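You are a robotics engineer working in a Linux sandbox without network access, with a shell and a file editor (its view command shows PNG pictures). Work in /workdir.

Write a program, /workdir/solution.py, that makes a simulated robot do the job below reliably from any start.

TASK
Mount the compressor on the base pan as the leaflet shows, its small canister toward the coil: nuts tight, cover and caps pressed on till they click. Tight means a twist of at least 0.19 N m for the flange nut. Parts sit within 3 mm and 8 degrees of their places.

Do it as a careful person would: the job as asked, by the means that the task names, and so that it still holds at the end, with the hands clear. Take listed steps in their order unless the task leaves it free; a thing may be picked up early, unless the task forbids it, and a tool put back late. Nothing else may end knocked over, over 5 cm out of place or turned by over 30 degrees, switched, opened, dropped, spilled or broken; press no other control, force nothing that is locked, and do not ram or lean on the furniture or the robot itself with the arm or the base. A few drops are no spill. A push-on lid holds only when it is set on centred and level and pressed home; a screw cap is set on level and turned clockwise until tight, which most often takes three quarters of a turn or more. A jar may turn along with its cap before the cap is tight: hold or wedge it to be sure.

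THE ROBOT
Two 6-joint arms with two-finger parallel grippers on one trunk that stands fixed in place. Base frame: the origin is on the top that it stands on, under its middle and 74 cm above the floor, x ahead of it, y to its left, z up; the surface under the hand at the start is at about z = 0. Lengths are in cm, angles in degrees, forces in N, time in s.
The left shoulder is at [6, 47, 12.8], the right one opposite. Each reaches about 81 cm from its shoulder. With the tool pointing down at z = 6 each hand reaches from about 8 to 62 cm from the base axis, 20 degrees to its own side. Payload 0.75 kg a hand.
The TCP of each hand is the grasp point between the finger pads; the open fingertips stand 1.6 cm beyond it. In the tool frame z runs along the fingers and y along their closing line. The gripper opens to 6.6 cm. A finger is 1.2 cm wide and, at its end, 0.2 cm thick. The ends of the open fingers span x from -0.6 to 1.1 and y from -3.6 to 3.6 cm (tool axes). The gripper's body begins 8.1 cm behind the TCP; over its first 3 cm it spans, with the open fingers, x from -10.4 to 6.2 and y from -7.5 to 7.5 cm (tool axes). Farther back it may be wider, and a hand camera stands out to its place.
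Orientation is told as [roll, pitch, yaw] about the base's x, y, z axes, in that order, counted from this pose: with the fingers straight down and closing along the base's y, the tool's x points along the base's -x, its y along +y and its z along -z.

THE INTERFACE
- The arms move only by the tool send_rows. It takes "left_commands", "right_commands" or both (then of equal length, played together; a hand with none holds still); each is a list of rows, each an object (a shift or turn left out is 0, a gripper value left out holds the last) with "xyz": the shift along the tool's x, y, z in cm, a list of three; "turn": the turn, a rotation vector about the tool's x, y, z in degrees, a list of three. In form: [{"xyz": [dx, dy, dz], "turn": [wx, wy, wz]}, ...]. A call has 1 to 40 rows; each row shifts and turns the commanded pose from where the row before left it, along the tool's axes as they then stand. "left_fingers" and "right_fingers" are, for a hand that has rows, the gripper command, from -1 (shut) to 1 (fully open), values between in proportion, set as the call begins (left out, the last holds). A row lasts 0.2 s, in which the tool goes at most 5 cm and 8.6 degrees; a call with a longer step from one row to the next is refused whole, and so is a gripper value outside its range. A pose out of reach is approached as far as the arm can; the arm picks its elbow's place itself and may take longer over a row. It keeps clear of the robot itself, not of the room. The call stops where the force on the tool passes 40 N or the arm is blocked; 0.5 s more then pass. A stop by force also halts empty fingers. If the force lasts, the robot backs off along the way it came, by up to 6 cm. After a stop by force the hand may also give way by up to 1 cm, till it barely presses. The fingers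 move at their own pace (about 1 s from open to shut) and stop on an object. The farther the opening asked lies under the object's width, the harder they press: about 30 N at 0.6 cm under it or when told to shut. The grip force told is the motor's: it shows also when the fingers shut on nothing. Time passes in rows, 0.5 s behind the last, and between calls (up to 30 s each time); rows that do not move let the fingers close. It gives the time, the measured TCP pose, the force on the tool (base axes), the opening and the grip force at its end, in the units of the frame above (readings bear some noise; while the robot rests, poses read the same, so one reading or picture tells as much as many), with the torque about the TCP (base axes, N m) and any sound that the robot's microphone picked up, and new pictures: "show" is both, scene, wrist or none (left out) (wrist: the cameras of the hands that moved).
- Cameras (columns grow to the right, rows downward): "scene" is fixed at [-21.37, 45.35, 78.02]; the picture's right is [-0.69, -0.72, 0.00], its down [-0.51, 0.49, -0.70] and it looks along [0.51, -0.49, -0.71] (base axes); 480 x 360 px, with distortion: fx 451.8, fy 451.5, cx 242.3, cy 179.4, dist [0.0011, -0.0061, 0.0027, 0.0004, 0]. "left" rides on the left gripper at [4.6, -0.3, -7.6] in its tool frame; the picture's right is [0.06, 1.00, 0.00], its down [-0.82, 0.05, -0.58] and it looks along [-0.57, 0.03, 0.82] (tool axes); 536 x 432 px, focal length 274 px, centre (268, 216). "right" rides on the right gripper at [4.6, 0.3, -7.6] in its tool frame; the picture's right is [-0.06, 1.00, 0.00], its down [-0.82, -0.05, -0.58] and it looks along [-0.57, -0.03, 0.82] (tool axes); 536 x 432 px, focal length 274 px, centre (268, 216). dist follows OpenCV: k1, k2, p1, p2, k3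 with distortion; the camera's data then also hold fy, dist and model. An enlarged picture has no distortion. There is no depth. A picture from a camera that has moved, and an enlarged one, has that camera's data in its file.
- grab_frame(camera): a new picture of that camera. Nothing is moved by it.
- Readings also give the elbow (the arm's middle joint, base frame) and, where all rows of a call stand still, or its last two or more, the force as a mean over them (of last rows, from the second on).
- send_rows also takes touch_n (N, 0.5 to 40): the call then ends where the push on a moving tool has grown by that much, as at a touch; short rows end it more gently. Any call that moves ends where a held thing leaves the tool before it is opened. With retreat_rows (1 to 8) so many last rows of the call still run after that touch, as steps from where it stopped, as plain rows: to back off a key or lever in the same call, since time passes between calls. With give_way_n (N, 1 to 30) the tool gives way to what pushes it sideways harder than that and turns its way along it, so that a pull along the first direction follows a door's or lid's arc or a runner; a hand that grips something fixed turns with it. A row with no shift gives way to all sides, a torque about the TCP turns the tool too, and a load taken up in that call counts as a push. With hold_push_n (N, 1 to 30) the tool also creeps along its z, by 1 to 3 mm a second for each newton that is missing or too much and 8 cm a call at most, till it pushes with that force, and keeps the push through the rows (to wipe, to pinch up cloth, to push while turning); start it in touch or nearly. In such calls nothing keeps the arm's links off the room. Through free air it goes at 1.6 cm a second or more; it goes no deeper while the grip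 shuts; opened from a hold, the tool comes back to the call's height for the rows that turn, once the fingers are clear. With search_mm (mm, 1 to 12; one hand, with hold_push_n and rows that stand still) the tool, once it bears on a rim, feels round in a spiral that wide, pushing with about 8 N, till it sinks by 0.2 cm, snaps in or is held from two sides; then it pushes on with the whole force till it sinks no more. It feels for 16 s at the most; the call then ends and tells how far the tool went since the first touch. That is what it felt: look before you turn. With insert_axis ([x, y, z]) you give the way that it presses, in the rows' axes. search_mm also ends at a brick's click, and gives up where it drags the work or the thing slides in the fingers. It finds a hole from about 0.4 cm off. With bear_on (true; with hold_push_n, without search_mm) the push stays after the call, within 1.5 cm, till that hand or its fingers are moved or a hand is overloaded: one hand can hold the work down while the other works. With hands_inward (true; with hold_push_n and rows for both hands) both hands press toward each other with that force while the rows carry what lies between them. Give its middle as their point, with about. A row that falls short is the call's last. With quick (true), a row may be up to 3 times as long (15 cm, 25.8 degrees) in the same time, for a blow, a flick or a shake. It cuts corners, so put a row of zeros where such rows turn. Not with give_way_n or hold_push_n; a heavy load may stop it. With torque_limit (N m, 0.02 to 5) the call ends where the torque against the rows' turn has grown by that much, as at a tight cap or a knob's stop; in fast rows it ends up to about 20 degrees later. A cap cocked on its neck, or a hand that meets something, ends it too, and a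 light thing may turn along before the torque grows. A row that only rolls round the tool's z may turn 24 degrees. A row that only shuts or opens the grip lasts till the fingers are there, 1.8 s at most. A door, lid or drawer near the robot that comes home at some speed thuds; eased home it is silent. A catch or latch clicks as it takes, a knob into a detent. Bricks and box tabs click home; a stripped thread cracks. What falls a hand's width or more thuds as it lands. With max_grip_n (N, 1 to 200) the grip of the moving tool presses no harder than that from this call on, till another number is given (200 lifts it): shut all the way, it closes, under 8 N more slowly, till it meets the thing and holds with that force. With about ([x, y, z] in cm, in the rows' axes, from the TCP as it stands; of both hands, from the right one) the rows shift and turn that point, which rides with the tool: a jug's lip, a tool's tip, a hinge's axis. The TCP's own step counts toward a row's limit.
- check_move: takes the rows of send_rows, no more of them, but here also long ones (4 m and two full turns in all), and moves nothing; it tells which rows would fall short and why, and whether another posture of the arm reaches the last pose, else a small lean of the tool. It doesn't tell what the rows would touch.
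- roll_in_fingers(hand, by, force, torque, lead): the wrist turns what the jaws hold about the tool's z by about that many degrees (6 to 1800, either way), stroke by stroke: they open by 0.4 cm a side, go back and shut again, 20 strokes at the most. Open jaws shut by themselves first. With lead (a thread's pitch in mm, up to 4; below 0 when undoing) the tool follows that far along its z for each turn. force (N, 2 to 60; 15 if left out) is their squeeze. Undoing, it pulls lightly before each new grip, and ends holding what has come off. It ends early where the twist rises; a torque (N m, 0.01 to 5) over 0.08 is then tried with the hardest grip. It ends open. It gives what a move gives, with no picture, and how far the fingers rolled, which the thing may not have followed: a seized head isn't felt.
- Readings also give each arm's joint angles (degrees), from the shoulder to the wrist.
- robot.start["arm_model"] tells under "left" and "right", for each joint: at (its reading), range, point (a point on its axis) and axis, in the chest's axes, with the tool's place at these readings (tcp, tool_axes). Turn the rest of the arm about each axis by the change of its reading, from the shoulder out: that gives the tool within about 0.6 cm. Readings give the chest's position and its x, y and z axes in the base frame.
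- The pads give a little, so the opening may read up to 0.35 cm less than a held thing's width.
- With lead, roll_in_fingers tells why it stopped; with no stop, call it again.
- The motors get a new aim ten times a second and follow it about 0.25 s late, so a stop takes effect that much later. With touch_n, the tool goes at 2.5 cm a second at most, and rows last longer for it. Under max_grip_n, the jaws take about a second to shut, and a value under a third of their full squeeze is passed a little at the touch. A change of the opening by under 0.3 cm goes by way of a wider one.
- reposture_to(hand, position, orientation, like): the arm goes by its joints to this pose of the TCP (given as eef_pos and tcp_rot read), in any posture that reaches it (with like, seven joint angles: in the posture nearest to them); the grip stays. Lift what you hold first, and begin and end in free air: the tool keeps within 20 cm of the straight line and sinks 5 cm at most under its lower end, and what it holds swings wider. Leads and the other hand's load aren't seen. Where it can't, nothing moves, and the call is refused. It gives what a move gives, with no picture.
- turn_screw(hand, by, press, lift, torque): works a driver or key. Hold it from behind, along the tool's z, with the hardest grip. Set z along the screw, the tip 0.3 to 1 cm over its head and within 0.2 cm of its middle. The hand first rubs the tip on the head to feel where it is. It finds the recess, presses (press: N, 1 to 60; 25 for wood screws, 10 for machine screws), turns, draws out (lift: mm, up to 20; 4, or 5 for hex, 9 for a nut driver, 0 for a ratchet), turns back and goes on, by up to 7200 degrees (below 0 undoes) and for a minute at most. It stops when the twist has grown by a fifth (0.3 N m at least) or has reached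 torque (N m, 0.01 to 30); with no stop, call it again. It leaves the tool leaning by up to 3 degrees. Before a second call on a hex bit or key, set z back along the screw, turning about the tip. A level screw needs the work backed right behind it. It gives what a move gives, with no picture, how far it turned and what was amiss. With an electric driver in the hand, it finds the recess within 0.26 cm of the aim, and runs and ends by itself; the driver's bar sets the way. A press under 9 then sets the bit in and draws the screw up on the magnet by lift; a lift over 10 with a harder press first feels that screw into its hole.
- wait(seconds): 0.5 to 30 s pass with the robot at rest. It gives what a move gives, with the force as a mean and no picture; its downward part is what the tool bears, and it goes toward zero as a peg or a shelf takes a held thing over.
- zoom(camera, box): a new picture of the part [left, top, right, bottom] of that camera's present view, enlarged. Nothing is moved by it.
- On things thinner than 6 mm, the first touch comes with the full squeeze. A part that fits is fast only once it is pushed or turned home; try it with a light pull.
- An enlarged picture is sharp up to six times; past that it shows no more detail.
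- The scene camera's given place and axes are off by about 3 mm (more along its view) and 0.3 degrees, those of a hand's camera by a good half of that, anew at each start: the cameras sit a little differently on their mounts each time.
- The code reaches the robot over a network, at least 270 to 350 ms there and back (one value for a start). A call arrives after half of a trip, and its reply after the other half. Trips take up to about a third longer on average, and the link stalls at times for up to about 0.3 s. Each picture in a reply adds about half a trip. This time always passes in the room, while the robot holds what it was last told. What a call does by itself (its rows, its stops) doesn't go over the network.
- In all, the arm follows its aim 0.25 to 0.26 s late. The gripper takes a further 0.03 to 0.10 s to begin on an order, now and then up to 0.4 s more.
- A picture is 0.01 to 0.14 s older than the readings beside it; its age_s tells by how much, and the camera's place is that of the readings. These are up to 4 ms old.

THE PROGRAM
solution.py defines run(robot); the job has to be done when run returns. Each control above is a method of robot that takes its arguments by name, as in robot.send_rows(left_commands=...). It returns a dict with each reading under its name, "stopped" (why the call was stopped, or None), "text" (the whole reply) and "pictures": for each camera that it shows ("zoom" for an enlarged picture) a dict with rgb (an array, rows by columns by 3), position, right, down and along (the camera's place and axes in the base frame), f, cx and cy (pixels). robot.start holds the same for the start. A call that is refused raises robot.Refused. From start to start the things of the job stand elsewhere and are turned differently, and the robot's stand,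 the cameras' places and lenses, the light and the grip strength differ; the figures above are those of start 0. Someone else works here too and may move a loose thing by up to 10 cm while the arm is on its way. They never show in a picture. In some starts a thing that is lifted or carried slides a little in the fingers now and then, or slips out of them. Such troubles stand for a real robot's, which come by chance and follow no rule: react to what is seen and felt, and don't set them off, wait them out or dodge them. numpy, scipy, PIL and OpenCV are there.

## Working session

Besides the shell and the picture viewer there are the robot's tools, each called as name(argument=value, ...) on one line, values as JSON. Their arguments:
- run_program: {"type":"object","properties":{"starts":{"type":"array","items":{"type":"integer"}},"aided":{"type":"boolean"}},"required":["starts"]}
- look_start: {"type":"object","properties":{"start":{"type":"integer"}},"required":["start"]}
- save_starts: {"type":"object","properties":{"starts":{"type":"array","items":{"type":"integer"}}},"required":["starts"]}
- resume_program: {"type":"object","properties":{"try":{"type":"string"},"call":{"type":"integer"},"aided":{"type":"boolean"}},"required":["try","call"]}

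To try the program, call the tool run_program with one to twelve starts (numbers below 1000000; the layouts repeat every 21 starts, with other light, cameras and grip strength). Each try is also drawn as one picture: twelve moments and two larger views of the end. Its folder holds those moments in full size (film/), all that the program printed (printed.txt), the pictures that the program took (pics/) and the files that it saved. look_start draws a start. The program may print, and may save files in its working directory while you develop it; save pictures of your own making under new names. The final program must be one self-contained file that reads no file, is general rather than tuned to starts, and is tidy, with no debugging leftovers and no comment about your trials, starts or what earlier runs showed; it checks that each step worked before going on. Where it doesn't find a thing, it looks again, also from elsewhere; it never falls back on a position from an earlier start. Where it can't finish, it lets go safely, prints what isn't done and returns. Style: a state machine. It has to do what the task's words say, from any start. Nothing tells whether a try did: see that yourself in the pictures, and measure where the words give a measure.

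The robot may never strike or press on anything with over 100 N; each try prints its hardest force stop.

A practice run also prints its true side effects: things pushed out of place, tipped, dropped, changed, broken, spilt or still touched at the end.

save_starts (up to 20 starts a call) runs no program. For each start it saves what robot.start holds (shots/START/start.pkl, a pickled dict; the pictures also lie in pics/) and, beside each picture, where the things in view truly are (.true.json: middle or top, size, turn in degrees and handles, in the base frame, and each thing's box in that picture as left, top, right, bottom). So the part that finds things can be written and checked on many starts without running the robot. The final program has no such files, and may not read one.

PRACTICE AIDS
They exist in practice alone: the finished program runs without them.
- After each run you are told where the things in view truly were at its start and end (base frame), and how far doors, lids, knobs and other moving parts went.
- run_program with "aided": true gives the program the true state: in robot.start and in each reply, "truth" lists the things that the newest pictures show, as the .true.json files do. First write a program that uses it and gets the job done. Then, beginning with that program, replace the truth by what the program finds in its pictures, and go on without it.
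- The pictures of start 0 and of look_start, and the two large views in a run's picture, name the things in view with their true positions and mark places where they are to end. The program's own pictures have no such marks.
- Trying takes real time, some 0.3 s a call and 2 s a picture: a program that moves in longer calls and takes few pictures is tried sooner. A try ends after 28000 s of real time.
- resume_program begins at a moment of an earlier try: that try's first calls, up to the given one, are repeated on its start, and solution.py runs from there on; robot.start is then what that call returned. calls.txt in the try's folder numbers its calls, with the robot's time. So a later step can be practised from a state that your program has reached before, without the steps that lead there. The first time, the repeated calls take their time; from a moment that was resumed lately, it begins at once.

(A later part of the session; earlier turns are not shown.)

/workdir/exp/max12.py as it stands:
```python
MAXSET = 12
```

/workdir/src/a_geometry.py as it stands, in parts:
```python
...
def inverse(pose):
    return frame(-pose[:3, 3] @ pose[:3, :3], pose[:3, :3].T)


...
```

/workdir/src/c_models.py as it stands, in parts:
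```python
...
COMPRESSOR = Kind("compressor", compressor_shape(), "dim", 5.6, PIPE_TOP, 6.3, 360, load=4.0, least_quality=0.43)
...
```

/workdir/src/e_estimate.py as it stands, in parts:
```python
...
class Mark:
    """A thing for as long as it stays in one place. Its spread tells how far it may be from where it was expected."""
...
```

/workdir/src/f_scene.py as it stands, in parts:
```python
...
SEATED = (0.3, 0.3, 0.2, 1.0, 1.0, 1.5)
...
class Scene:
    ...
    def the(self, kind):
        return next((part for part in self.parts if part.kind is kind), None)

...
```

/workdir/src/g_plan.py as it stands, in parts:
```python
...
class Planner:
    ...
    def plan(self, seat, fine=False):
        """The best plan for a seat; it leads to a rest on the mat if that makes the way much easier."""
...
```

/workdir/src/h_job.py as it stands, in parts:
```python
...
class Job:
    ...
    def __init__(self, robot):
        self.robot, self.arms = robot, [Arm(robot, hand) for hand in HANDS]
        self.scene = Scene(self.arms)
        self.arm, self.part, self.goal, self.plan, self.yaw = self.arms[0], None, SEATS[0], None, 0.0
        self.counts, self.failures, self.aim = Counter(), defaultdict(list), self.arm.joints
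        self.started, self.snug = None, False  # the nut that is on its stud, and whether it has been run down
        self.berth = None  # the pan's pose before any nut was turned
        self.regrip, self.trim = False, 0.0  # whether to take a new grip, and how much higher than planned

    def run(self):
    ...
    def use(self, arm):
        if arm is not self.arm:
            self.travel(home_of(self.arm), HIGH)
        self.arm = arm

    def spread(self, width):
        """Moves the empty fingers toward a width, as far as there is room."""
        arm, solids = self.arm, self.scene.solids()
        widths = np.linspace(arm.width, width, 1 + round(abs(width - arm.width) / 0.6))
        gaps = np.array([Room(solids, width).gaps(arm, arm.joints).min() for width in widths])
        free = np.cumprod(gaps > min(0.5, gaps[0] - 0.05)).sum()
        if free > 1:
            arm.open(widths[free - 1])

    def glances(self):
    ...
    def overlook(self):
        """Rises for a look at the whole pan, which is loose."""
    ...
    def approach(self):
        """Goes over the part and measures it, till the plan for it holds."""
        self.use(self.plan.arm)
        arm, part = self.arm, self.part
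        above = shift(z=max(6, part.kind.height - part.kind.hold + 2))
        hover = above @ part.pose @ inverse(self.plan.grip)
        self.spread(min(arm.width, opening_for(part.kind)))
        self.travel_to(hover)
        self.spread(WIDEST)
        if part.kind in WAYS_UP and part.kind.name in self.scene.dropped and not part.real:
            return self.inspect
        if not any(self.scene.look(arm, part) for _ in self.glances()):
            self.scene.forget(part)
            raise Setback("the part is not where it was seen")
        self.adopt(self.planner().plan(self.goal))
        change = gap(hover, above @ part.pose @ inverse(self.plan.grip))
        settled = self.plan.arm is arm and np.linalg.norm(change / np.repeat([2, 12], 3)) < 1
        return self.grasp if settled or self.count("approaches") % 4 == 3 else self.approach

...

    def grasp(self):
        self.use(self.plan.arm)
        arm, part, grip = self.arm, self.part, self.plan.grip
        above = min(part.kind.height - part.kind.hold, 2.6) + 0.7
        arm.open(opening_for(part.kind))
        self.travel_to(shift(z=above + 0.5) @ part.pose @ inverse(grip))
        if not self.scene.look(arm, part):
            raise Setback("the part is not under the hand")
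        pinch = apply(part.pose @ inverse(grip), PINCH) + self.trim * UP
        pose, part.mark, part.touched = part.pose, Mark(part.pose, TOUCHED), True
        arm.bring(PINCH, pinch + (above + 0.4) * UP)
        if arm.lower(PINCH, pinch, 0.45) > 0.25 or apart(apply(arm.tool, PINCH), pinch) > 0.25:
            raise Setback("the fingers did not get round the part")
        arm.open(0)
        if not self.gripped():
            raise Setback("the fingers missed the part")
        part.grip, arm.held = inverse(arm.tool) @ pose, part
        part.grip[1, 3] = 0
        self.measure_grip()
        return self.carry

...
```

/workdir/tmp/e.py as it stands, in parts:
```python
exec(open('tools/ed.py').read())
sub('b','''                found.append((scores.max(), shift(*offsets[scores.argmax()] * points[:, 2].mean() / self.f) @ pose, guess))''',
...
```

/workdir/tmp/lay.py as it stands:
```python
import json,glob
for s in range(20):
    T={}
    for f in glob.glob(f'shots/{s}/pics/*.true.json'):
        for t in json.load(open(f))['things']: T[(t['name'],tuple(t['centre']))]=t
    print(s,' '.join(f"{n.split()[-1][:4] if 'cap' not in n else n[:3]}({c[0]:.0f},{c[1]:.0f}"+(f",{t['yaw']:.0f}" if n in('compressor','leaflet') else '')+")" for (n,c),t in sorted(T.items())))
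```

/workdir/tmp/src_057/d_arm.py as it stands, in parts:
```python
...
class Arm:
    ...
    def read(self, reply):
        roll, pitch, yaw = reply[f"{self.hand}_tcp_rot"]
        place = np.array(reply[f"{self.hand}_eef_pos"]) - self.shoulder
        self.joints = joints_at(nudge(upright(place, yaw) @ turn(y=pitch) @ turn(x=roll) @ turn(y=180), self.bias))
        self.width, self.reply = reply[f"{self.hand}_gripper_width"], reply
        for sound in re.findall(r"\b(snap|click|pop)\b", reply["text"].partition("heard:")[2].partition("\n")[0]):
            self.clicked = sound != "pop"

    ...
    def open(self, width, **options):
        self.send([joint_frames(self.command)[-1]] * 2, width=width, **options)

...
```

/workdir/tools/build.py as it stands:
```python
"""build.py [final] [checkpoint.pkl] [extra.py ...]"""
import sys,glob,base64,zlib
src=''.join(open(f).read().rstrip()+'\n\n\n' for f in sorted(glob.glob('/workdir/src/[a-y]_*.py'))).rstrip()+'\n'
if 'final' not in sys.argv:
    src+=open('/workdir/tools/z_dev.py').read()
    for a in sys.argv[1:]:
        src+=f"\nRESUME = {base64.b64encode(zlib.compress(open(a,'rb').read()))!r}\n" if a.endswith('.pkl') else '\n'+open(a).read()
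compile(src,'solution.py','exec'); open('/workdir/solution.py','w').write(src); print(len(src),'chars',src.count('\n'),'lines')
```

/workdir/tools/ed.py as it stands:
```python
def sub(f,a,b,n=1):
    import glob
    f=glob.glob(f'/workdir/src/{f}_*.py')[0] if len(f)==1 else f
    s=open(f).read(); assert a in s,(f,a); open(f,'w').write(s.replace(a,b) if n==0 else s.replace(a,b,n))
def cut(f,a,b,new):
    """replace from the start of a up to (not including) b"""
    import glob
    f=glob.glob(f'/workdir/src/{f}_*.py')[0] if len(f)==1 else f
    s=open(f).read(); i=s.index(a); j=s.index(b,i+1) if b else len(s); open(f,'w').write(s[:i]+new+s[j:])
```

```bash
cd /workdir && cp -r src tmp/src_058 && python3 - <<'E'
exec(open('tools/ed.py').read())
sub('h','''        self.arm = arm

    def spread''','''        self.arm = arm

    def take_over(self):
        """Changes to the plan's arm, which sees for itself where the compressor is before it works beside it."""
        self.use(self.plan.arm)
        if self.plan.seat.host and self.attendant is not self.arm:
            self.attendant = self.arm
            if self.scene.the(COMPRESSOR).seat:
                self.overlook()

    def spread''')
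sub('h','''        self.berth = None  # the pan's pose before any nut was turned
''','''        self.berth = None  # the pan's pose before any nut was turned
        self.attendant = None  # the arm that last came to the pan
''')
sub('h','''holds."""
        self.use(self.plan.arm)''','''holds."""
        self.take_over()''')
sub('h','''    def grasp(self):
        self.use(self.plan.arm)''','''    def grasp(self):
        self.take_over()''')
sub('h','''        self.use(self.plan.arm)
        arm, nut, point, self.yaw = self.arm, self.part, self.plan.grip[:3, 3], 0.0
''','''        arm, nut, point, self.yaw = self.plan.arm, self.part, self.plan.grip[:3, 3], 0.0
        on_stud = inverse(self.target) @ nut.pose
        self.take_over()
        nut.mark = Mark(self.target @ on_stud, SEATED)
''')
E
python3 tools/lint.py; python3 tools/build.py exp/max12.py; python3 tmp/lay.py | head -30
```

```text
undefined top angle
undefined top foot
undefined top piece
unused local sag_at frames
unused local true_frames stand
unused local rise tool
unused local spin command
unused local solids pose
unused local match into_camera
unused local match guess
unused local find_parts place
unused local is_free places
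unused local route across
unused local turning poses
unused local rests yaws
unused local parking grip
unused local spread solids
unused local inspect room
unused local inspect facing
unused: ['add_note', 'with_traceback', 'args']
lines 2082 over 130: 0
107334 chars 2187 lines
0 pan(31,0) blu(24,33) comp(38,28,152) nut(32,-24) nut(47,-4) driv(33,-39) prot(6,9) red(23,19) grom(18,-3) grom(18,-37) grom(27,-43) cove(16,5)
1 pan(31,0) blu(45,36) comp(30,25,-49) nut(14,-33) nut(15,-15) nut(38,-22) leaf(64,-8,-84) driv(33,-39) prot(36,38) red(47,11) grom(9,-3) grom(17,-25) grom(30,-28) cove(46,28)
2 pan(31,-5) blu(29,32) comp(36,21,74) nut(12,-31) nut(29,-23) nut(45,-19) leaf(61,4,-97) driv(33,-44) prot(19,25) red(25,33) grom(12,-26) grom(28,-43) grom(42,-32) cove(47,36)
3 blu(20,44) comp(20,24,97) nut(43,-24) nut(44,-0) nut(45,-29) driv(33,-39) prot(40,33) red(42,20) grom(17,-10) grom(45,-12) cove(35,24)
4 pan(26,-5) blu(23,17) comp(36,26,84) nut(15,-32) nut(38,-26) nut(38,-31) leaf(54,-9,-92) driv(28,-44) prot(19,36) red(10,5) grom(8,-34) grom(11,-17) grom(21,11) cove(33,44)
5 pan(31,0) blu(4,21) comp(29,26,-90) nut(14,-29) nut(20,-17) nut(25,-24) leaf(58,9,-101) driv(33,-39) prot(42,22) red(8,14) grom(22,-42) grom(30,-25) grom(44,-22) cove(31,44)
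6 pan(31,-10) blu(48,17) comp(8,21,-83) nut(16,-26) nut(21,-25) nut(26,-47) leaf(66,-10,-88) driv(33,-49) prot(55,21) red(42,15) grom(35,-27) grom(44,-22) grom(48,-14) cove(30,26)
7 pan(26,-5) blu(30,16) comp(34,36,154) nut(8,-22) nut(36,-42) nut(38,-22) leaf(58,-4,-86) driv(28,-44) prot(40,19) red(33,11) grom(8,-9) grom(8,-35) grom(40,-34) cove(14,19)
8 pan(31,0) blu(32,43) comp(29,25,-174) nut(17,-17) nut(31,-20) nut(31,-34) leaf(61,-11,-81) driv(33,-39) prot(18,41) red(37,38) grom(9,-18) grom(14,-29) grom(14,-3) cove(12,13)
9 pan(31,10) blu(20,38) comp(9,22,130) nut(12,-11) nut(15,-16) nut(37,-9) driv(33,-29) prot(30,31) red(43,35) grom(29,-14) grom(45,23) cove(38,59)
10 pan(31,-5) blu(25,17) comp(10,15,168) nut(18,-1) nut(18,-25) nut(47,-40) leaf(56,-2,-90) driv(33,-44) prot(38,27) red(32,34) grom(12,-15) grom(12,-10) grom(32,-27) cove(35,18)
11 pan(31,-10) blu(48,12) comp(30,14,112) nut(8,-15) nut(43,-26) nut(48,-18) leaf(63,-21,-87) driv(33,-49) prot(16,23) red(17,17) grom(14,-9) grom(30,-29) grom(31,-38) cove(37,29)
12 pan(31,-5) comp(22,20,8) nut(15,5) nut(38,-26) nut(45,-18) leaf(66,-8,-90) prot(34,30) red(33,12) grom(32,-22) grom(47,4) grom(53,-33) cove(50,13)
13 pan(31,0) blu(31,46) comp(29,27,28) nut(37,-21) nut(46,-10) leaf(63,0,-81) driv(33,-39) prot(47,28) red(50,29) grom(14,-10) grom(15,-15) grom(17,-36) cove(48,44)
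14 pan(21,-5) blu(19,25) comp(10,21,-91) nut(27,-23) nut(36,3) nut(37,-15) leaf(51,-5,-90) driv(23,-44) prot(21,30) red(38,21) grom(-3,-15) grom(6,-22) grom(20,-26) cove(22,13)
15 pan(26,-5) blu(17,27) comp(37,24,-99) nut(11,-2) nut(24,-26) nut(30,-22) leaf(60,-6,-86) driv(28,-44) prot(10,4) red(28,10) grom(6,-31) grom(31,-36) cove(6,29)
16 pan(31,0) blu(33,36) comp(25,24,-165) nut(27,-37) nut(38,-28) nut(45,-9) leaf(60,-3,-93) driv(33,-39) prot(21,36) red(44,5) grom(9,-27) grom(31,-24) grom(32,-17) cove(38,30)
17 blu(21,46) comp(24,25,-61) nut(13,-32) nut(13,-8) nut(14,-3) driv(33,-39) prot(48,21) red(38,42) grom(35,-17) grom(42,-19) grom(46,-6) cove(45,34)
18 pan(31,-10) blu(10,-8) comp(30,13,108) nut(6,-25) nut(44,-41) nut(46,-23) leaf(65,-7,-93) driv(33,-49) prot(30,31) red(41,22) grom(17,-8) grom(28,-48) grom(31,-27) cove(11,13)
19 pan(31,0) blu(4,11) comp(40,20,-88) nut(18,-10) nut(36,-30) nut(48,-1) leaf(63,-8,-84) driv(33,-39) prot(33,44) red(44,35) grom(15,-20) grom(32,-34) grom(39,-25) cove(28,26)
```

run_program(starts=[62,68,71,72,73,74,75,76,77,78,79,80], aided=false)

```text
start 62: the program ran to its end; ended at 2984 s after 1367 calls; force stops 0; side effects: none; picture: runs/059_start62/film.png
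truly, at the start (base frame, cm): compressor middle [7.3, 19.5, 6.4], turned -138.0 degrees; rubber grommet middle [28.7, -15.0, 0.8], turned 166.0 degrees; rubber grommet middle [9.5, -19.2, 0.8], turned -93.0 degrees; rubber grommet middle [46.6, -37.7, 0.8], turned 93.0 degrees; overload protector middle [52.5, 22.3, 0.7], turned 46.0 degrees; flange nut middle [17.0, -34.0, 0.5], turned -65.0 degrees; flange nut middle [18.2, -25.4, 0.5], turned -160.0 degrees; terminal cover middle [26.6, 42.7, 1.2], turned 167.0 degrees; red pipe cap middle [48.4, 23.8, 0.8], turned -179.0 degrees; blue pipe cap middle [28.6, 32.3, 0.8], turned 3.0 degrees; base pan middle [31.0, 0.0, 3.9], turned -90.0 degrees; leaflet middle [56.2, -10.3, 13.3], turned -98.0 degrees; nut driver middle [33.0, -39.0, 9.3], turned -90.0 degrees
truly, at the end (base frame, cm): compressor middle [27.2, 0.6, 8.7], turned -93.0 degrees; rubber grommet middle [21.9, 0.8, 1.5], turned -165.0 degrees; flange nut middle [30.9, 5.4, 3.1], turned -134.0 degrees; flange nut middle [21.9, 0.8, 3.1], turned -2.0 degrees; flange nut middle [30.4, -4.6, 3.1], turned 96.0 degrees; terminal cover middle [27.1, 0.6, 12.7], turned -93.0 degrees; red pipe cap middle [29.6, 0.5, 14.7], turned 163.0 degrees; blue pipe cap middle [32.4, 0.3, 14.7], turned -31.0 degrees; nut driver middle [33.0, -39.0, 9.3], turned -90.0 degrees
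244 compressor, insert: the part does not go onto its seat
263 compressor, insert: the part does not go onto its seat
282 compressor, insert: the part does not go onto its seat
713 flange nut, run_down: the fingers missed the nut

start 68: the program ran to its end; ended at 2548 s after 1207 calls; force stops 0; side effects: none; picture: runs/059_start68/film.png
truly, at the start (base frame, cm): compressor middle [29.2, 26.5, 6.4], turned -90.0 degrees; rubber grommet middle [30.2, -25.1, 0.8], turned 85.0 degrees; rubber grommet middle [44.5, -22.3, 0.8], turned -36.0 degrees; overload protector middle [42.2, 22.4, 0.7], turned -171.0 degrees; flange nut middle [25.0, -24.2, 1.3], turned -133.0 degrees; flange nut middle [14.1, -29.1, 0.5], turned -79.0 degrees; flange nut middle [20.2, -17.3, 0.5], turned 81.0 degrees; terminal cover middle [31.1, 43.7, 1.2], turned -72.0 degrees; red pipe cap middle [7.6, 13.9, 0.8], turned -14.0 degrees; blue pipe cap middle [4.4, 20.9, 0.8], turned 117.0 degrees; base pan middle [31.0, 0.0, 3.9], turned -90.0 degrees; leaflet middle [58.2, 8.8, 13.3], turned -101.0 degrees; nut driver middle [33.0, -39.0, 9.3], turned -90.0 degrees
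truly, at the end (base frame, cm): compressor middle [28.1, -0.3, 8.7], turned -87.0 degrees; rubber grommet middle [31.9, -5.2, 1.5], turned 133.0 degrees; rubber grommet middle [22.9, -0.6, 1.5], turned -93.0 degrees; rubber grommet middle [31.3, 4.9, 1.5], turned 147.0 degrees; flange nut middle [31.8, -5.1, 3.1], turned 92.0 degrees; flange nut middle [22.9, -0.6, 3.1], turned 10.0 degrees; flange nut middle [31.3, 4.9, 3.1], turned 54.0 degrees; terminal cover middle [28.0, -0.3, 12.7], turned 92.0 degrees; red pipe cap middle [30.6, -0.2, 14.7], turned 34.0 degrees; blue pipe cap middle [33.3, 0.0, 14.7], turned 134.0 degrees; nut driver middle [33.0, -39.0, 9.3], turned -90.0 degrees
157 grommet, approach: the part is not where it was seen
306 flange nut, grasp: the fingers missed the part
409 flange nut, run_down: the fingers missed the nut

start 71: the program ran to its end; ended at 2793 s after 1270 calls; force stops 0; side effects: none; picture: runs/059_start71/film.png
truly, at the start (base frame, cm): compressor middle [29.0, 24.8, 6.4], turned -174.0 degrees; rubber grommet middle [14.2, -3.3, 0.8], turned -7.0 degrees; rubber grommet middle [13.6, -29.0, 0.8], turned 123.0 degrees; rubber grommet middle [9.4, -18.3, 0.8], turned -144.0 degrees; overload protector middle [18.1, 41.0, 0.7], turned 86.0 degrees; flange nut middle [30.8, -20.0, 0.5], turned -156.0 degrees; flange nut middle [30.9, -33.8, 0.5], turned -163.0 degrees; flange nut middle [17.3, -17.1, 0.5], turned 56.0 degrees; terminal cover middle [11.5, 13.4, 1.2], turned -146.0 degrees; red pipe cap middle [36.8, 38.2, 0.8], turned -4.0 degrees; blue pipe cap middle [31.7, 43.0, 0.8], turned 107.0 degrees; base pan middle [31.0, 0.0, 3.9], turned -90.0 degrees; leaflet middle [61.0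, -10.7, 13.3], turned -81.0 degrees; nut driver middle [33.0, -39.0, 9.3], turned -90.0 degrees
truly, at the end (base frame, cm): compressor middle [26.7, -0.4, 8.7], turned -88.0 degrees; rubber grommet middle [29.9, 4.8, 1.5], turned -83.0 degrees; rubber grommet middle [21.3, -0.4, 1.5], turned -40.0 degrees; flange nut middle [21.3, -0.5, 3.1], turned 8.0 degrees; flange nut middle [29.9, 4.8, 3.1], turned 44.0 degrees; terminal cover middle [26.6, -0.4, 12.7], turned -89.0 degrees; red pipe cap middle [29.1, -0.3, 14.7], turned -34.0 degrees; blue pipe cap middle [31.9, -0.2, 14.7], turned 51.0 degrees; nut driver middle [33.0, -39.0, 9.3], turned -90.0 degrees

start 72: the program ran to its end; ended at 2969 s after 1302 calls; force stops 0; side effects: none; picture: runs/059_start72/film.png
truly, at the start (base frame, cm): compressor middle [8.6, 21.7, 6.4], turned 130.0 degrees; rubber grommet middle [45.1, 22.7, 0.8], turned -85.0 degrees; rubber grommet middle [16.3, -31.8, 0.8], turned -61.0 degrees; rubber grommet middle [29.4, -14.0, 0.8], turned 12.0 degrees; overload protector middle [30.0, 31.3, 0.7], turned 32.0 degrees; flange nut middle [12.2, -11.1, 0.5], turned 19.0 degrees; flange nut middle [37.1, -8.9, 0.5], turned -67.0 degrees; flange nut middle [15.3, -16.4, 0.5], turned -104.0 degrees; terminal cover middle [38.2, 58.8, 1.2], turned 25.0 degrees; red pipe cap middle [43.1, 35.2, 0.8], turned -32.0 degrees; blue pipe cap middle [20.5, 38.1, 0.8], turned 169.0 degrees; nut driver middle [33.0, -29.0, 9.3], turned -90.0 degrees; base pan middle [31.0, 10.0, 3.9], turned -90.0 degrees
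truly, at the end (base frame, cm): compressor middle [28.2, 9.8, 8.7], turned -86.0 degrees; rubber grommet middle [22.9, 9.4, 1.5], turned 109.0 degrees; flange nut middle [31.2, 15.0, 3.1], turned 63.0 degrees; flange nut middle [22.9, 9.4, 3.1], turned 47.0 degrees; terminal cover middle [28.0, 9.8, 12.7], turned -87.0 degrees; red pipe cap middle [30.6, 9.9, 14.7], turned 106.0 degrees; blue pipe cap middle [33.3, 10.1, 14.7], turned -141.0 degrees; nut driver middle [33.0, -29.0, 9.3], turned -90.0 degrees
328 flange nut, run_down: the fingers missed the nut
1169 terminal cover, press: the part does not click

start 73: the program ran to its end; ended at 2674 s after 1168 calls; force stops 0; side effects: none; picture: runs/059_start73/film.png
truly, at the start (base frame, cm): compressor middle [9.6, 14.8, 6.4], turned 168.0 degrees; rubber grommet middle [32.1, -26.7, 0.8], turned 4.0 degrees; rubber grommet middle [12.3, -10.4, 0.8], turned -105.0 degrees; rubber grommet middle [12.2, -15.2, 0.8], turned 53.0 degrees; overload protector middle [38.3, 27.2, 0.7], turned -121.0 degrees; flange nut middle [18.1, -25.4, 0.5], turned -159.0 degrees; flange nut middle [46.9, -40.4, 0.5], turned -137.0 degrees; flange nut middle [18.0, -0.7, 0.5], turned -120.0 degrees; terminal cover middle [34.6, 18.2, 1.2], turned -3.0 degrees; red pipe cap middle [32.5, 34.3, 0.8], turned 142.0 degrees; blue pipe cap middle [25.3, 16.6, 0.8], turned -70.0 degrees; base pan middle [31.0, -5.0, 3.9], turned -90.0 degrees; leaflet middle [56.0, -2.1, 13.3], turned -90.0 degrees; nut driver middle [33.0, -44.0, 9.3], turned -90.0 degrees
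truly, at the end (base frame, cm): compressor middle [28.3, -4.8, 8.7], turned -89.0 degrees; rubber grommet middle [31.5, 0.4, 1.5], turned -174.0 degrees; rubber grommet middle [22.9, -4.9, 1.5], turned 175.0 degrees; flange nut middle [31.8, -9.7, 3.1], turned 97.0 degrees; flange nut middle [22.9, -4.9, 3.1], turned 17.0 degrees; flange nut middle [31.5, 0.4, 3.1], turned 101.0 degrees; terminal cover middle [28.1, -4.8, 12.7], turned 90.0 degrees; red pipe cap middle [30.7, -4.7, 14.7], turned 127.0 degrees; blue pipe cap middle [33.4, -4.7, 14.7], turned 177.0 degrees; nut driver middle [33.0, -44.0, 9.3], turned -90.0 degrees

start 74: the program ran to its end; ended at 3106 s after 1393 calls; force stops 0; side effects: none; picture: runs/059_start74/film.png
truly, at the start (base frame, cm): compressor middle [29.9, 13.6, 6.4], turned 112.0 degrees; rubber grommet middle [14.3, -9.4, 0.8], turned -143.0 degrees; rubber grommet middle [30.2, -29.4, 0.8], turned -147.0 degrees; rubber grommet middle [30.9, -38.3, 0.8], turned -31.0 degrees; overload protector middle [16.1, 23.2, 0.7], turned 154.0 degrees; flange nut middle [47.8, -17.9, 0.5], turned 38.0 degrees; flange nut middle [7.5, -15.0, 0.5], turned 111.0 degrees; flange nut middle [43.4, -26.2, 0.5], turned -90.0 degrees; terminal cover middle [37.0, 29.3, 1.2], turned -136.0 degrees; red pipe cap middle [16.9, 17.4, 0.8], turned 75.0 degrees; blue pipe cap middle [48.0, 12.4, 0.8], turned -69.0 degrees; base pan middle [31.0, -10.0, 3.9], turned -90.0 degrees; leaflet middle [63.4, -21.4, 13.3], turned -87.0 degrees; nut driver middle [33.0, -49.0, 9.3], turned -90.0 degrees
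truly, at the end (base frame, cm): compressor middle [28.4, -10.2, 8.7], turned -92.0 degrees; rubber grommet middle [31.6, -15.3, 1.5], turned 77.0 degrees; rubber grommet middle [31.9, -5.3, 1.5], turned 132.0 degrees; flange nut middle [23.0, -10.1, 3.1], turned -33.0 degrees; flange nut middle [31.6, -15.4, 3.1], turned -76.0 degrees; flange nut middle [31.9, -5.3, 3.1], turned -32.0 degrees; terminal cover middle [28.2, -10.2, 12.7], turned 89.0 degrees; red pipe cap middle [30.8, -10.3, 14.7], turned -32.0 degrees; blue pipe cap middle [33.5, -10.4, 14.7], turned 18.0 degrees; nut driver middle [33.0, -49.0, 9.3], turned -90.0 degrees
232 compressor, align: the seat is not where it was seen
263 compressor, align: the seat is not where it was seen
324 flange nut, insert: the part does not go onto its seat
629 flange nut, grasp: the part is not under the hand
646 flange nut, approach: the part is not where it was seen
1343 red cap, grasp: the fingers did not get round the part

start 75: the program ran to its end; ended at 2735 s after 1299 calls; force stops 0; side effects: none; picture: runs/059_start75/film.png
truly, at the start (base frame, cm): compressor middle [22.2, 20.0, 6.4], turned 8.0 degrees; rubber grommet middle [46.6, 4.1, 0.8], turned -33.0 degrees; rubber grommet middle [32.5, -21.5, 0.8], turned -76.0 degrees; rubber grommet middle [53.4, -33.4, 0.8], turned 140.0 degrees; overload protector middle [34.1, 30.5, 0.7], turned 9.0 degrees; flange nut middle [45.1, -18.2, 0.5], turned 78.0 degrees; flange nut middle [14.8, 4.7, 0.5], turned 65.0 degrees; flange nut middle [38.2, -25.6, 0.5], turned -65.0 degrees; terminal cover middle [50.0, 13.2, 1.2], turned -145.0 degrees; red pipe cap middle [33.4, 11.9, 0.8], turned -118.0 degrees; blue pipe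 cap middle [42.5, 43.0, 0.8], turned -15.0 degrees; nut driver middle [33.0, -44.0, 9.3], turned -90.0 degrees
truly, at the end (base frame, cm): compressor middle [26.9, -5.5, 8.7], turned -90.0 degrees; rubber grommet middle [21.6, -5.6, 1.5], turned -14.0 degrees; rubber grommet middle [30.3, -0.5, 1.5], turned 157.0 degrees; flange nut middle [30.4, -10.5, 3.1], turned 30.0 degrees; flange nut middle [30.3, -0.4, 3.1], turned -120.0 degrees; flange nut middle [21.6, -5.5, 3.1], turned 137.0 degrees; terminal cover middle [26.8, -5.5, 12.7], turned -90.0 degrees; red pipe cap middle [29.4, -5.5, 14.7], turned -135.0 degrees; blue pipe cap middle [32.1, -5.5, 14.7], turned -119.0 degrees; nut driver middle [33.0, -44.0, 9.3], turned -90.0 degrees

start 76: the program ran to its end; ended at 3001 s after 1399 calls; force stops 0; side effects: none; picture: runs/059_start76/film.png
truly, at the start (base frame, cm): compressor middle [28.6, 26.6, 6.4], turned 28.0 degrees; rubber grommet middle [15.3, -15.2, 0.8], turned 157.0 degrees; rubber grommet middle [16.6, -36.2, 0.8], turned 105.0 degrees; rubber grommet middle [13.8, -10.5, 0.8], turned -170.0 degrees; overload protector middle [46.8, 27.6, 0.7], turned -65.0 degrees; flange nut middle [36.8, -20.8, 0.5], turned 138.0 degrees; flange nut middle [46.2, -10.4, 0.5], turned -67.0 degrees; terminal cover middle [47.6, 43.5, 1.2], turned 28.0 degrees; red pipe cap middle [50.4, 29.4, 0.8], turned -33.0 degrees; blue pipe cap middle [31.4, 46.2, 0.8], turned 156.0 degrees; base pan middle [31.0, 0.0, 3.9], turned -90.0 degrees; leaflet middle [62.6, 0.5, 13.3], turned -81.0 degrees; nut driver middle [33.0, -39.0, 9.3], turned -90.0 degrees
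truly, at the end (base frame, cm): compressor middle [27.5, 0.0, 8.7], turned -87.0 degrees; rubber grommet middle [22.2, -0.2, 1.5], turned -66.0 degrees; rubber grommet middle [30.7, 5.2, 1.5], turned -47.0 degrees; flange nut middle [30.7, 5.2, 3.1], turned 170.0 degrees; flange nut middle [22.2, -0.2, 3.1], turned -168.0 degrees; terminal cover middle [27.4, 0.0, 12.7], turned -88.0 degrees; red pipe cap middle [29.9, 0.1, 14.7], turned -61.0 degrees; blue pipe cap middle [32.7, 0.2, 14.7], turned 83.0 degrees; nut driver middle [33.0, -39.0, 9.3], turned -90.0 degrees
212 compressor, approach: the part is not where it was seen

start 77: the program ran to its end; ended at 3076 s after 1386 calls; force stops 0; side effects: none; picture: runs/059_start77/film.png
truly, at the start (base frame, cm): compressor middle [9.8, 21.0, 6.4], turned -91.0 degrees; rubber grommet middle [5.7, -21.9, 0.8], turned -53.0 degrees; rubber grommet middle [-3.0, -14.7, 0.8], turned 147.0 degrees; overload protector middle [21.1, 29.6, 0.7], turned -106.0 degrees; flange nut middle [35.5, 3.2, 0.5], turned 177.0 degrees; flange nut middle [36.7, -14.8, 0.5], turned 61.0 degrees; flange nut middle [27.3, -23.1, 0.5], turned -159.0 degrees; terminal cover middle [22.3, 13.0, 1.2], turned 117.0 degrees; red pipe cap middle [38.5, 20.6, 0.8], turned 135.0 degrees; blue pipe cap middle [19.2, 25.4, 0.8], turned -19.0 degrees; base pan middle [21.0, -5.0, 3.9], turned -90.0 degrees; leaflet middle [51.3, -4.9, 13.3], turned -90.0 degrees
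truly, at the end (base frame, cm): compressor middle [18.0, -5.6, 8.7], turned -86.0 degrees; rubber grommet middle [21.0, -0.3, 1.5], turned 160.0 degrees; rubber grommet middle [12.7, -5.9, 1.5], turned -113.0 degrees; flange nut middle [12.7, -5.9, 3.1], turned 81.0 degrees; flange nut middle [21.0, -0.3, 3.1], turned -19.0 degrees; terminal cover middle [17.9, -5.6, 12.7], turned 93.0 degrees; red pipe cap middle [20.4, -5.5, 14.7], turned 119.0 degrees; blue pipe cap middle [23.2, -5.3, 14.7], turned -76.0 degrees; nut driver middle [23.1, -44.0, 9.3], turned -79.0 degrees

start 78: the program ran to its end; ended at 2968 s after 1276 calls; force stops 0; side effects: none; picture: runs/059_start78/film.png
truly, at the start (base frame, cm): compressor middle [37.2, 23.6, 6.4], turned -99.0 degrees; rubber grommet middle [31.0, -36.4, 0.8], turned -87.0 degrees; rubber grommet middle [6.5, -31.2, 0.8], turned -8.0 degrees; rubber grommet middle [9.0, -22.8, 0.8], turned 163.0 degrees; overload protector middle [9.8, 3.6, 0.7], turned 69.0 degrees; flange nut middle [10.8, -1.7, 0.5], turned -100.0 degrees; flange nut middle [30.5, -22.3, 0.5], turned 63.0 degrees; flange nut middle [24.4, -25.9, 0.5], turned 33.0 degrees; terminal cover middle [6.1, 28.6, 1.2], turned -139.0 degrees; red pipe cap middle [27.6, 9.5, 0.8], turned -18.0 degrees; blue pipe cap middle [17.2, 27.2, 0.8], turned -129.0 degrees; base pan middle [26.0, -5.0, 3.9], turned -90.0 degrees; leaflet middle [59.7, -6.2, 13.3], turned -86.0 degrees; nut driver middle [28.0, -44.0, 9.3], turned -90.0 degrees
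truly, at the end (base frame, cm): compressor middle [22.3, -4.9, 8.7], turned -85.0 degrees; rubber grommet middle [25.1, 0.5, 1.5], turned 98.0 degrees; rubber grommet middle [26.1, -9.5, 1.5], turned 118.0 degrees; rubber grommet middle [16.9, -5.3, 1.5], turned -25.0 degrees; overload protector middle [22.1, -4.1, 12.7], turned 168.0 degrees; flange nut middle [26.1, -9.5, 3.1], turned 169.0 degrees; flange nut middle [17.0, -5.4, 3.1], turned -81.0 degrees; flange nut middle [25.1, 0.5, 3.1], turned 116.0 degrees; terminal cover middle [22.2, -4.9, 12.7], turned 95.0 degrees; red pipe cap middle [24.7, -4.7, 14.7], turned 65.0 degrees; blue pipe cap middle [27.5, -4.4, 14.7], turned 176.0 degrees; nut driver middle [28.0, -44.0, 9.3], turned -90.0 degrees
254 flange nut, approach: the part is not where it was seen

start 79: the program ran to its end; ended at 2744 s after 1291 calls; force stops 0; side effects: none; picture: runs/059_start79/film.png
truly, at the start (base frame, cm): compressor middle [25.1, 23.7, 6.4], turned -165.0 degrees; rubber grommet middle [9.4, -26.6, 0.8], turned -178.0 degrees; rubber grommet middle [31.2, -24.5, 0.8], turned 174.0 degrees; rubber grommet middle [31.9, -16.6, 0.8], turned 105.0 degrees; overload protector middle [20.8, 36.5, 0.7], turned 86.0 degrees; flange nut middle [38.5, -28.3, 0.5], turned 104.0 degrees; flange nut middle [26.6, -36.6, 0.5], turned 139.0 degrees; flange nut middle [45.3, -9.3, 0.5], turned -132.0 degrees; terminal cover middle [38.5, 30.0, 1.2], turned 178.0 degrees; red pipe cap middle [43.8, 5.2, 0.8], turned -125.0 degrees; blue pipe cap middle [32.7, 36.2, 0.8], turned 105.0 degrees; base pan middle [31.0, 0.0, 3.9], turned -90.0 degrees; leaflet middle [59.6, -3.4, 13.3], turned -93.0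 degrees; nut driver middle [33.0, -39.0, 9.3], turned -90.0 degrees
truly, at the end (base frame, cm): compressor middle [27.6, -0.5, 8.7], turned -87.0 degrees; rubber grommet middle [31.3, -5.3, 1.5], turned 19.0 degrees; rubber grommet middle [22.3, -0.7, 1.5], turned -87.0 degrees; flange nut middle [30.7, 4.8, 3.1], turned 155.0 degrees; flange nut middle [22.3, -0.7, 3.1], turned -165.0 degrees; flange nut middle [31.3, -5.3, 3.1], turned 169.0 degrees; terminal cover middle [27.5, -0.5, 12.7], turned 93.0 degrees; red pipe cap middle [30.0, -0.3, 14.7], turned -15.0 degrees; blue pipe cap middle [32.8, -0.2, 14.7], turned 53.0 degrees; nut driver middle [33.0, -39.0, 9.3], turned -90.0 degrees

start 80: the program ran to its end; ended at 2994 s after 1381 calls; force stops 0; side effects: none; picture: runs/059_start80/film.png
truly, at the start (base frame, cm): compressor middle [24.0, 24.8, 6.4], turned -61.0 degrees; rubber grommet middle [46.0, -6.4, 0.8], turned 8.0 degrees; rubber grommet middle [34.6, -17.4, 0.8], turned -68.0 degrees; overload protector middle [47.7, 20.9, 0.7], turned 168.0 degrees; flange nut middle [13.6, -2.8, 0.5], turned 13.0 degrees; flange nut middle [13.3, -7.8, 0.5], turned 104.0 degrees; flange nut middle [12.8, -32.0, 0.5], turned -91.0 degrees; terminal cover middle [44.9, 33.5, 1.2], turned -140.0 degrees; red pipe cap middle [38.3, 42.4, 0.8], turned 150.0 degrees; blue pipe cap middle [21.4, 45.6, 0.8], turned 161.0 degrees; base pan middle [31.0, 0.0, 3.9], turned -90.0 degrees; leaflet middle [60.2, -3.4, 13.3], turned -93.0 degrees; nut driver middle [33.0, -39.0, 9.3], turned -90.0 degrees
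truly, at the end (base frame, cm): compressor middle [27.7, 0.1, 8.7], turned -86.0 degrees; rubber grommet middle [30.8, 5.3, 1.5], turned -20.0 degrees; rubber grommet middle [22.4, -0.3, 1.5], turned 100.0 degrees; flange nut middle [22.4, -0.3, 3.1], turned -98.0 degrees; flange nut middle [30.7, 5.3, 3.1], turned 112.0 degrees; terminal cover middle [27.6, 0.1, 12.7], turned 95.0 degrees; red pipe cap middle [30.1, 0.3, 14.7], turned 108.0 degrees; blue pipe cap middle [32.9, 0.5, 14.7], turned -1.0 degrees; nut driver middle [33.0, -39.0, 9.3], turned -90.0 degrees
654 flange nut, approach: the part is not where it was seen
```

```bash
cd /workdir && ls runs/059_start62 | grep -v "^ck_\|^fit_" ; ls runs/059_start62/film; for r in runs/059_*; do echo $r; grep -c "snap" $r/log.txt; grep -h "pop\|thud\|left the tool\|crack" $r/log.txt | cut -c1-200; grep -h TWIST $r/log.txt | awk '{printf "%s ", $4} END {print ""}'; done
```

```text
calls.txt
film
film.png
log.txt
moves.txt
pics
printed.txt
solution.py
00_0s.png
01_50s.png
02_151s.png
03_248s.png
04_403s.png
05_792s.png
06_990s.png
07_1358s.png
08_1670s.png
09_2070s.png
10_2822s.png
11_2984s.png
runs/059_start62
3
-0.23 -0.18 -0.22 -0.19 0.28 0.28 
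runs/059_start68
3
[409 829s]    !! ['stopped in row 8 (left hand): the held thing left the tool; the commanded pose is now the measured one']
[726 1577s]    !! ['stopped in row 4 (right hand): the held thing left the tool; the commanded pose is now the measured one']
-0.18 -0.16 -0.11 -0.21 0.29 -0.01 
runs/059_start71
3
0.30 -0.11 0.27 0.27 0.23 0.23 
runs/059_start72
3
[328 658s]    !! ['stopped in row 6 (left hand): the held thing left the tool; the commanded pose is now the measured one']
0.23 0.30 0.11 0.26 0.30 0.16 0.28 0.23 
runs/059_start73
3
0.29 0.36 0.27 0.20 -0.13 0.27 0.26 
runs/059_start74
3
-0.13 -0.06 -0.08 -0.14 0.24 0.22 
runs/059_start75
3
-0.02 0.29 -0.09 -0.20 -0.09 -0.14 
runs/059_start76
3
0.24 0.22 0.24 0.13 0.26 0.05 0.12 0.08 0.22 0.16 0.19 0.24 
runs/059_start77
3
[813 1877s]    !! ['stopped in row 4 (right hand): the held thing left the tool; the commanded pose is now the measured one']
0.38 -0.10 -0.02 -0.07 0.24 -0.13 -0.05 
runs/059_start78
3
0.31 0.33 0.29 -0.17 0.32 -0.08 
runs/059_start79
3
0.04 0.31 0.01 0.25 0.24 0.19 0.16 0.14 0.28 
runs/059_start80
3
0.10 -0.00 -0.05 0.28 -0.19 0.23 0.21 0.17 0.24 
```

View /workdir/runs/059_start62/film.png

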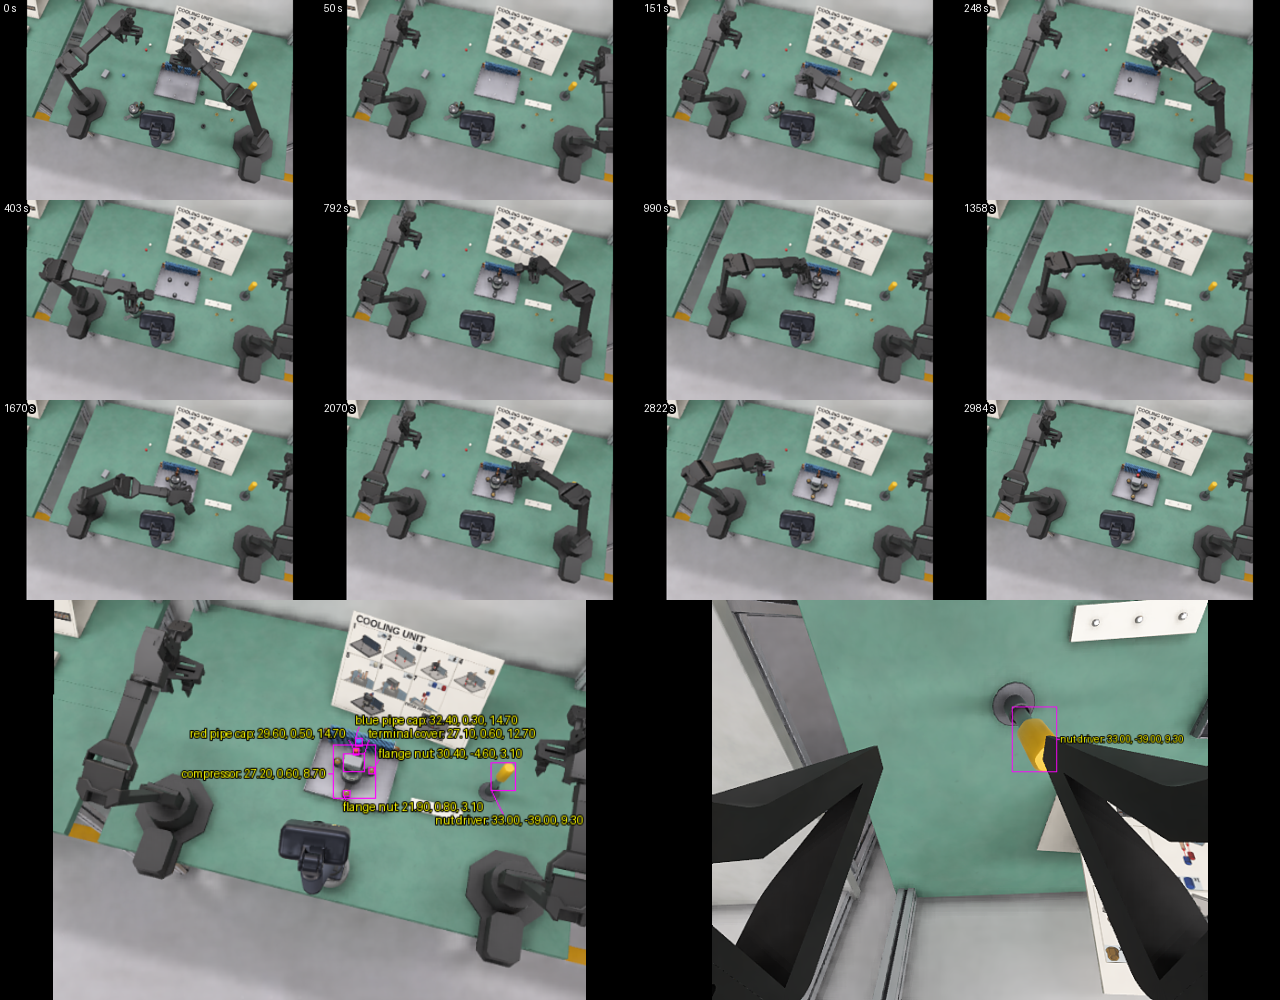

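```bash
cd /workdir && for r in 62 68 75 77; do echo $r; grep -h TWIST runs/059_start$r/log.txt | cut -c1-140; done; W=170 tools/lg 059_start77 0 70 | cut -c1-170
```

```text
62
[596 1331s]    TWIST -0.23 friction0.09 firedTrue flat-0 w1.22>1.23 g30.0 e[0.03 0.11 0.03] trim0.00
[612 1355s]    TWIST -0.18 friction0.08 firedTrue flat0 w1.22>1.26 g29.8 e[ 0.02  0.03 -0.07] trim0.00
[824 1914s]    TWIST -0.22 friction0.11 firedTrue flat4 w1.24>1.23 g30.0 e[ 0.08 -0.06 -0.04] trim0.00
[840 1937s]    TWIST -0.19 friction0.12 firedTrue flat3 w1.24>1.23 g29.8 e[ 0.05  0.   -0.05] trim0.00
[1134 2554s]    TWIST 0.28 friction0.04 firedFalse flat-1 w1.21>1.28 g30.3 e[-0.14 -0.26 -0.24] trim0.00
[1150 2579s]    TWIST 0.28 friction0.05 firedFalse flat-2 w1.25>1.29 g30.3 e[-0.13 -0.26 -0.22] trim0.00
68
[534 1126s]    TWIST -0.18 friction0.08 firedTrue flat2 w1.23>1.23 g32.3 e[-0.01  0.12 -0.11] trim0.00
[550 1149s]    TWIST -0.16 friction0.07 firedTrue flat0 w1.23>1.23 g33.0 e[0.01 0.02 0.02] trim0.00
[734 1589s]    TWIST -0.11 friction0.10 firedTrue flat1 w1.22>1.22 g33.3 e[-0.06 -0.01 -0.09] trim0.00
[748 1608s]    TWIST -0.21 friction0.13 firedTrue flat0 w1.23>1.23 g33.2 e[-0.03 -0.05 -0.1 ] trim0.00
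[984 2148s]    TWIST 0.29 friction0.10 firedFalse flat0 w1.22>1.28 g32.4 e[-0.04 -0.01 -0.04] trim0.00
[1000 2172s]    TWIST -0.01 friction0.07 firedTrue flat-1 w1.22>1.28 g33.5 e[ 0.05 -0.04 -0.07] trim0.00
75
[539 1105s]    TWIST -0.02 friction0.07 firedTrue flat-1 w1.25>1.26 g31.5 e[-0.01 -0.03 -0.02] trim0.00
[555 1130s]    TWIST 0.29 friction0.10 firedFalse flat-1 w1.21>1.27 g31.6 e[ 0.01  0.04 -0.03] trim0.00
[743 1616s]    TWIST -0.09 friction0.05 firedTrue flat-2 w1.25>1.26 g31.8 e[-0.05  0.03 -0.1 ] trim0.00
[759 1639s]    TWIST -0.20 friction0.17 firedTrue flat-4 w1.18>1.25 g31.9 e[ 0.02 -0.01 -0.07] trim0.00
[1072 2310s]    TWIST -0.09 friction0.11 firedTrue flat-0 w1.21>1.24 g31.9 e[ 0.   -0.05 -0.03] trim0.00
[1088 2334s]    TWIST -0.14 friction0.09 firedTrue flat-2 w1.25>1.24 g31.8 e[ 0.09 -0.13 -0.07] trim0.00
77
[515 1202s]    TWIST 0.38 friction0.04 firedFalse flat0 w1.22>1.21 g32.7 e[-0.05  0.01 -0.02] trim0.00
[531 1227s]    TWIST -0.10 friction0.06 firedTrue flat-6 w1.25>1.25 g33.0 e[-0.02 -0.02 -0.04] trim0.00
[822 1891s]    TWIST -0.02 friction-0.02 firedTrue flat2 w1.23>1.23 g33.1 e[0.14 0.12 0.22] trim0.00
[838 1914s]    TWIST -0.07 friction0.06 firedTrue flat1 w1.24>1.24 g33.3 e[-0.    0.05  0.05] trim0.00
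[1096 2498s]    TWIST 0.24 friction0.02 firedFalse flat-0 w1.19>1.24 g33.4 e[-0.12 -0.22 -0.14] trim0.00
[1130 2576s]    TWIST -0.13 friction0.06 firedTrue flat-0 w1.22>1.23 g33.1 e[ 0.06  0.07 -0.01] trim0.00
[1146 2600s]    TWIST -0.05 friction0.05 firedTrue flat-0 w1.18>1.24 g33.4 e[ 0.09 -0.1  -0.07] trim0.00
[0] STATE survey grommet left w6.63
[6] fit landmark q0.96 s1.00 at[28.13 46.12 29.85] yaw180.0 tilt179.8 
[24] fit landmark q0.97 s1.00 at[28.03 -46.16 30.03] yaw179.8 tilt179.8 
[40] fit base pan q0.87 s0.70 at[20.43 -4.26 0.54] yaw-0.7 tilt1.2 
[40] fit base pan q0.64 s0.84 at[20.21 -6.34 0.64] yaw1.8 tilt1.6 
[40] fit base pan q0.74 s0.62 at[20.57 -5.49 0.1 ] yaw0.4 tilt0.5 
[40] fit base pan q0.68 s1.00 at[20.35 -5.37 0.42] yaw-0.1 tilt0.5 
[40] fit base pan q0.72 s0.87 at[20.29 -5.1 0.08] yaw0.1 tilt0.0 
[40] fit base pan q0.76 s0.76 at[20.25 -5.33 0.43] yaw-0.1 tilt0.3 
[40] fit leaflet q0.99 s0.39 at[41.12 -4.96 0.19] yaw0.1 tilt0.5 
[40] fit leaflet q0.89 s0.44 at[40.81 -5.01 -0.08] yaw0.2 tilt0.2 
[40] fit leaflet q0.99 s0.61 at[41.38 -4.88 0. ] yaw0.2 tilt0.3 
[40] fit nut driver q0.83 s0.63 at[22.84 -44.02 0.03] yaw0.1 tilt0.4 
[40] fit nut driver q0.73 s1.00 at[22.54 -44.54 0.43] yaw-0.3 tilt0.3 
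[40] fit nut driver q0.74 s0.76 at[22.65 -44.23 0.08] yaw0.0 tilt0.2 
[40] fit nut rack q0.84 s0.80 at[13.47 -30.68 0.14] yaw0.5 tilt0.1 
[40] fit nut rack q0.87 s0.74 at[13.54 -30.15 -0.01] yaw0.3 tilt0.0 
[40] fit nut rack q0.94 s0.71 at[13.45 -30.22 0.02] yaw0.3 tilt0.1 
[40] fit compressor q0.70 s0.77 at[9.66 20.71 0.03] yaw-1.4 tilt0.0 
[40] fit compressor q0.72 s0.87 at[9.72 20.81 -0.08] yaw-1.4 tilt0.1 
[40] fit compressor q0.67 s0.53 at[9.56 20.94 -0.01] yaw-1.4 tilt0.1 
[40] STATE choose grommet left w6.63
[40] STATE approach grommet left w6.63 cost1.0 stroke0.0 lean10 to seat0
[47] fit grommet q0.85 s1.00 at[19.79 -26.3 0.08] yaw-0.0 tilt0.1 
[47] STATE grasp grommet right w6.57 cost0.8 stroke0.0 lean10 to seat0
[51] fit grommet q0.84 s1.00 at[19.83 -26.3 -0. ] yaw-0.0 tilt0.1 
[57] lower 5 miss [-0.03 0.01 -0.04] lead [0.51 0.65 0.61 0.13 -0.27 -0.04]
[60] fit grommet q0.86 s0.76 at[19.81 -26.34 -0.01] yaw-0.0 tilt0.6 
[60] STATE carry grommet right w2.24
[63] fit grommet q0.81 s0.76 at[19.93 -26.17 2.52] yaw0.0 tilt1.0 
[65] STATE align grommet right w2.24
[67] fit landmark q0.96 s1.00 at[20.31 -5.15 0.15] yaw0.2 tilt0.1 
[69] fit grommet q0.91 s0.76 at[19.17 -1.92 4.8 ] yaw-179.8 tilt0.2 
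[69] STATE insert grommet right w2.24
```

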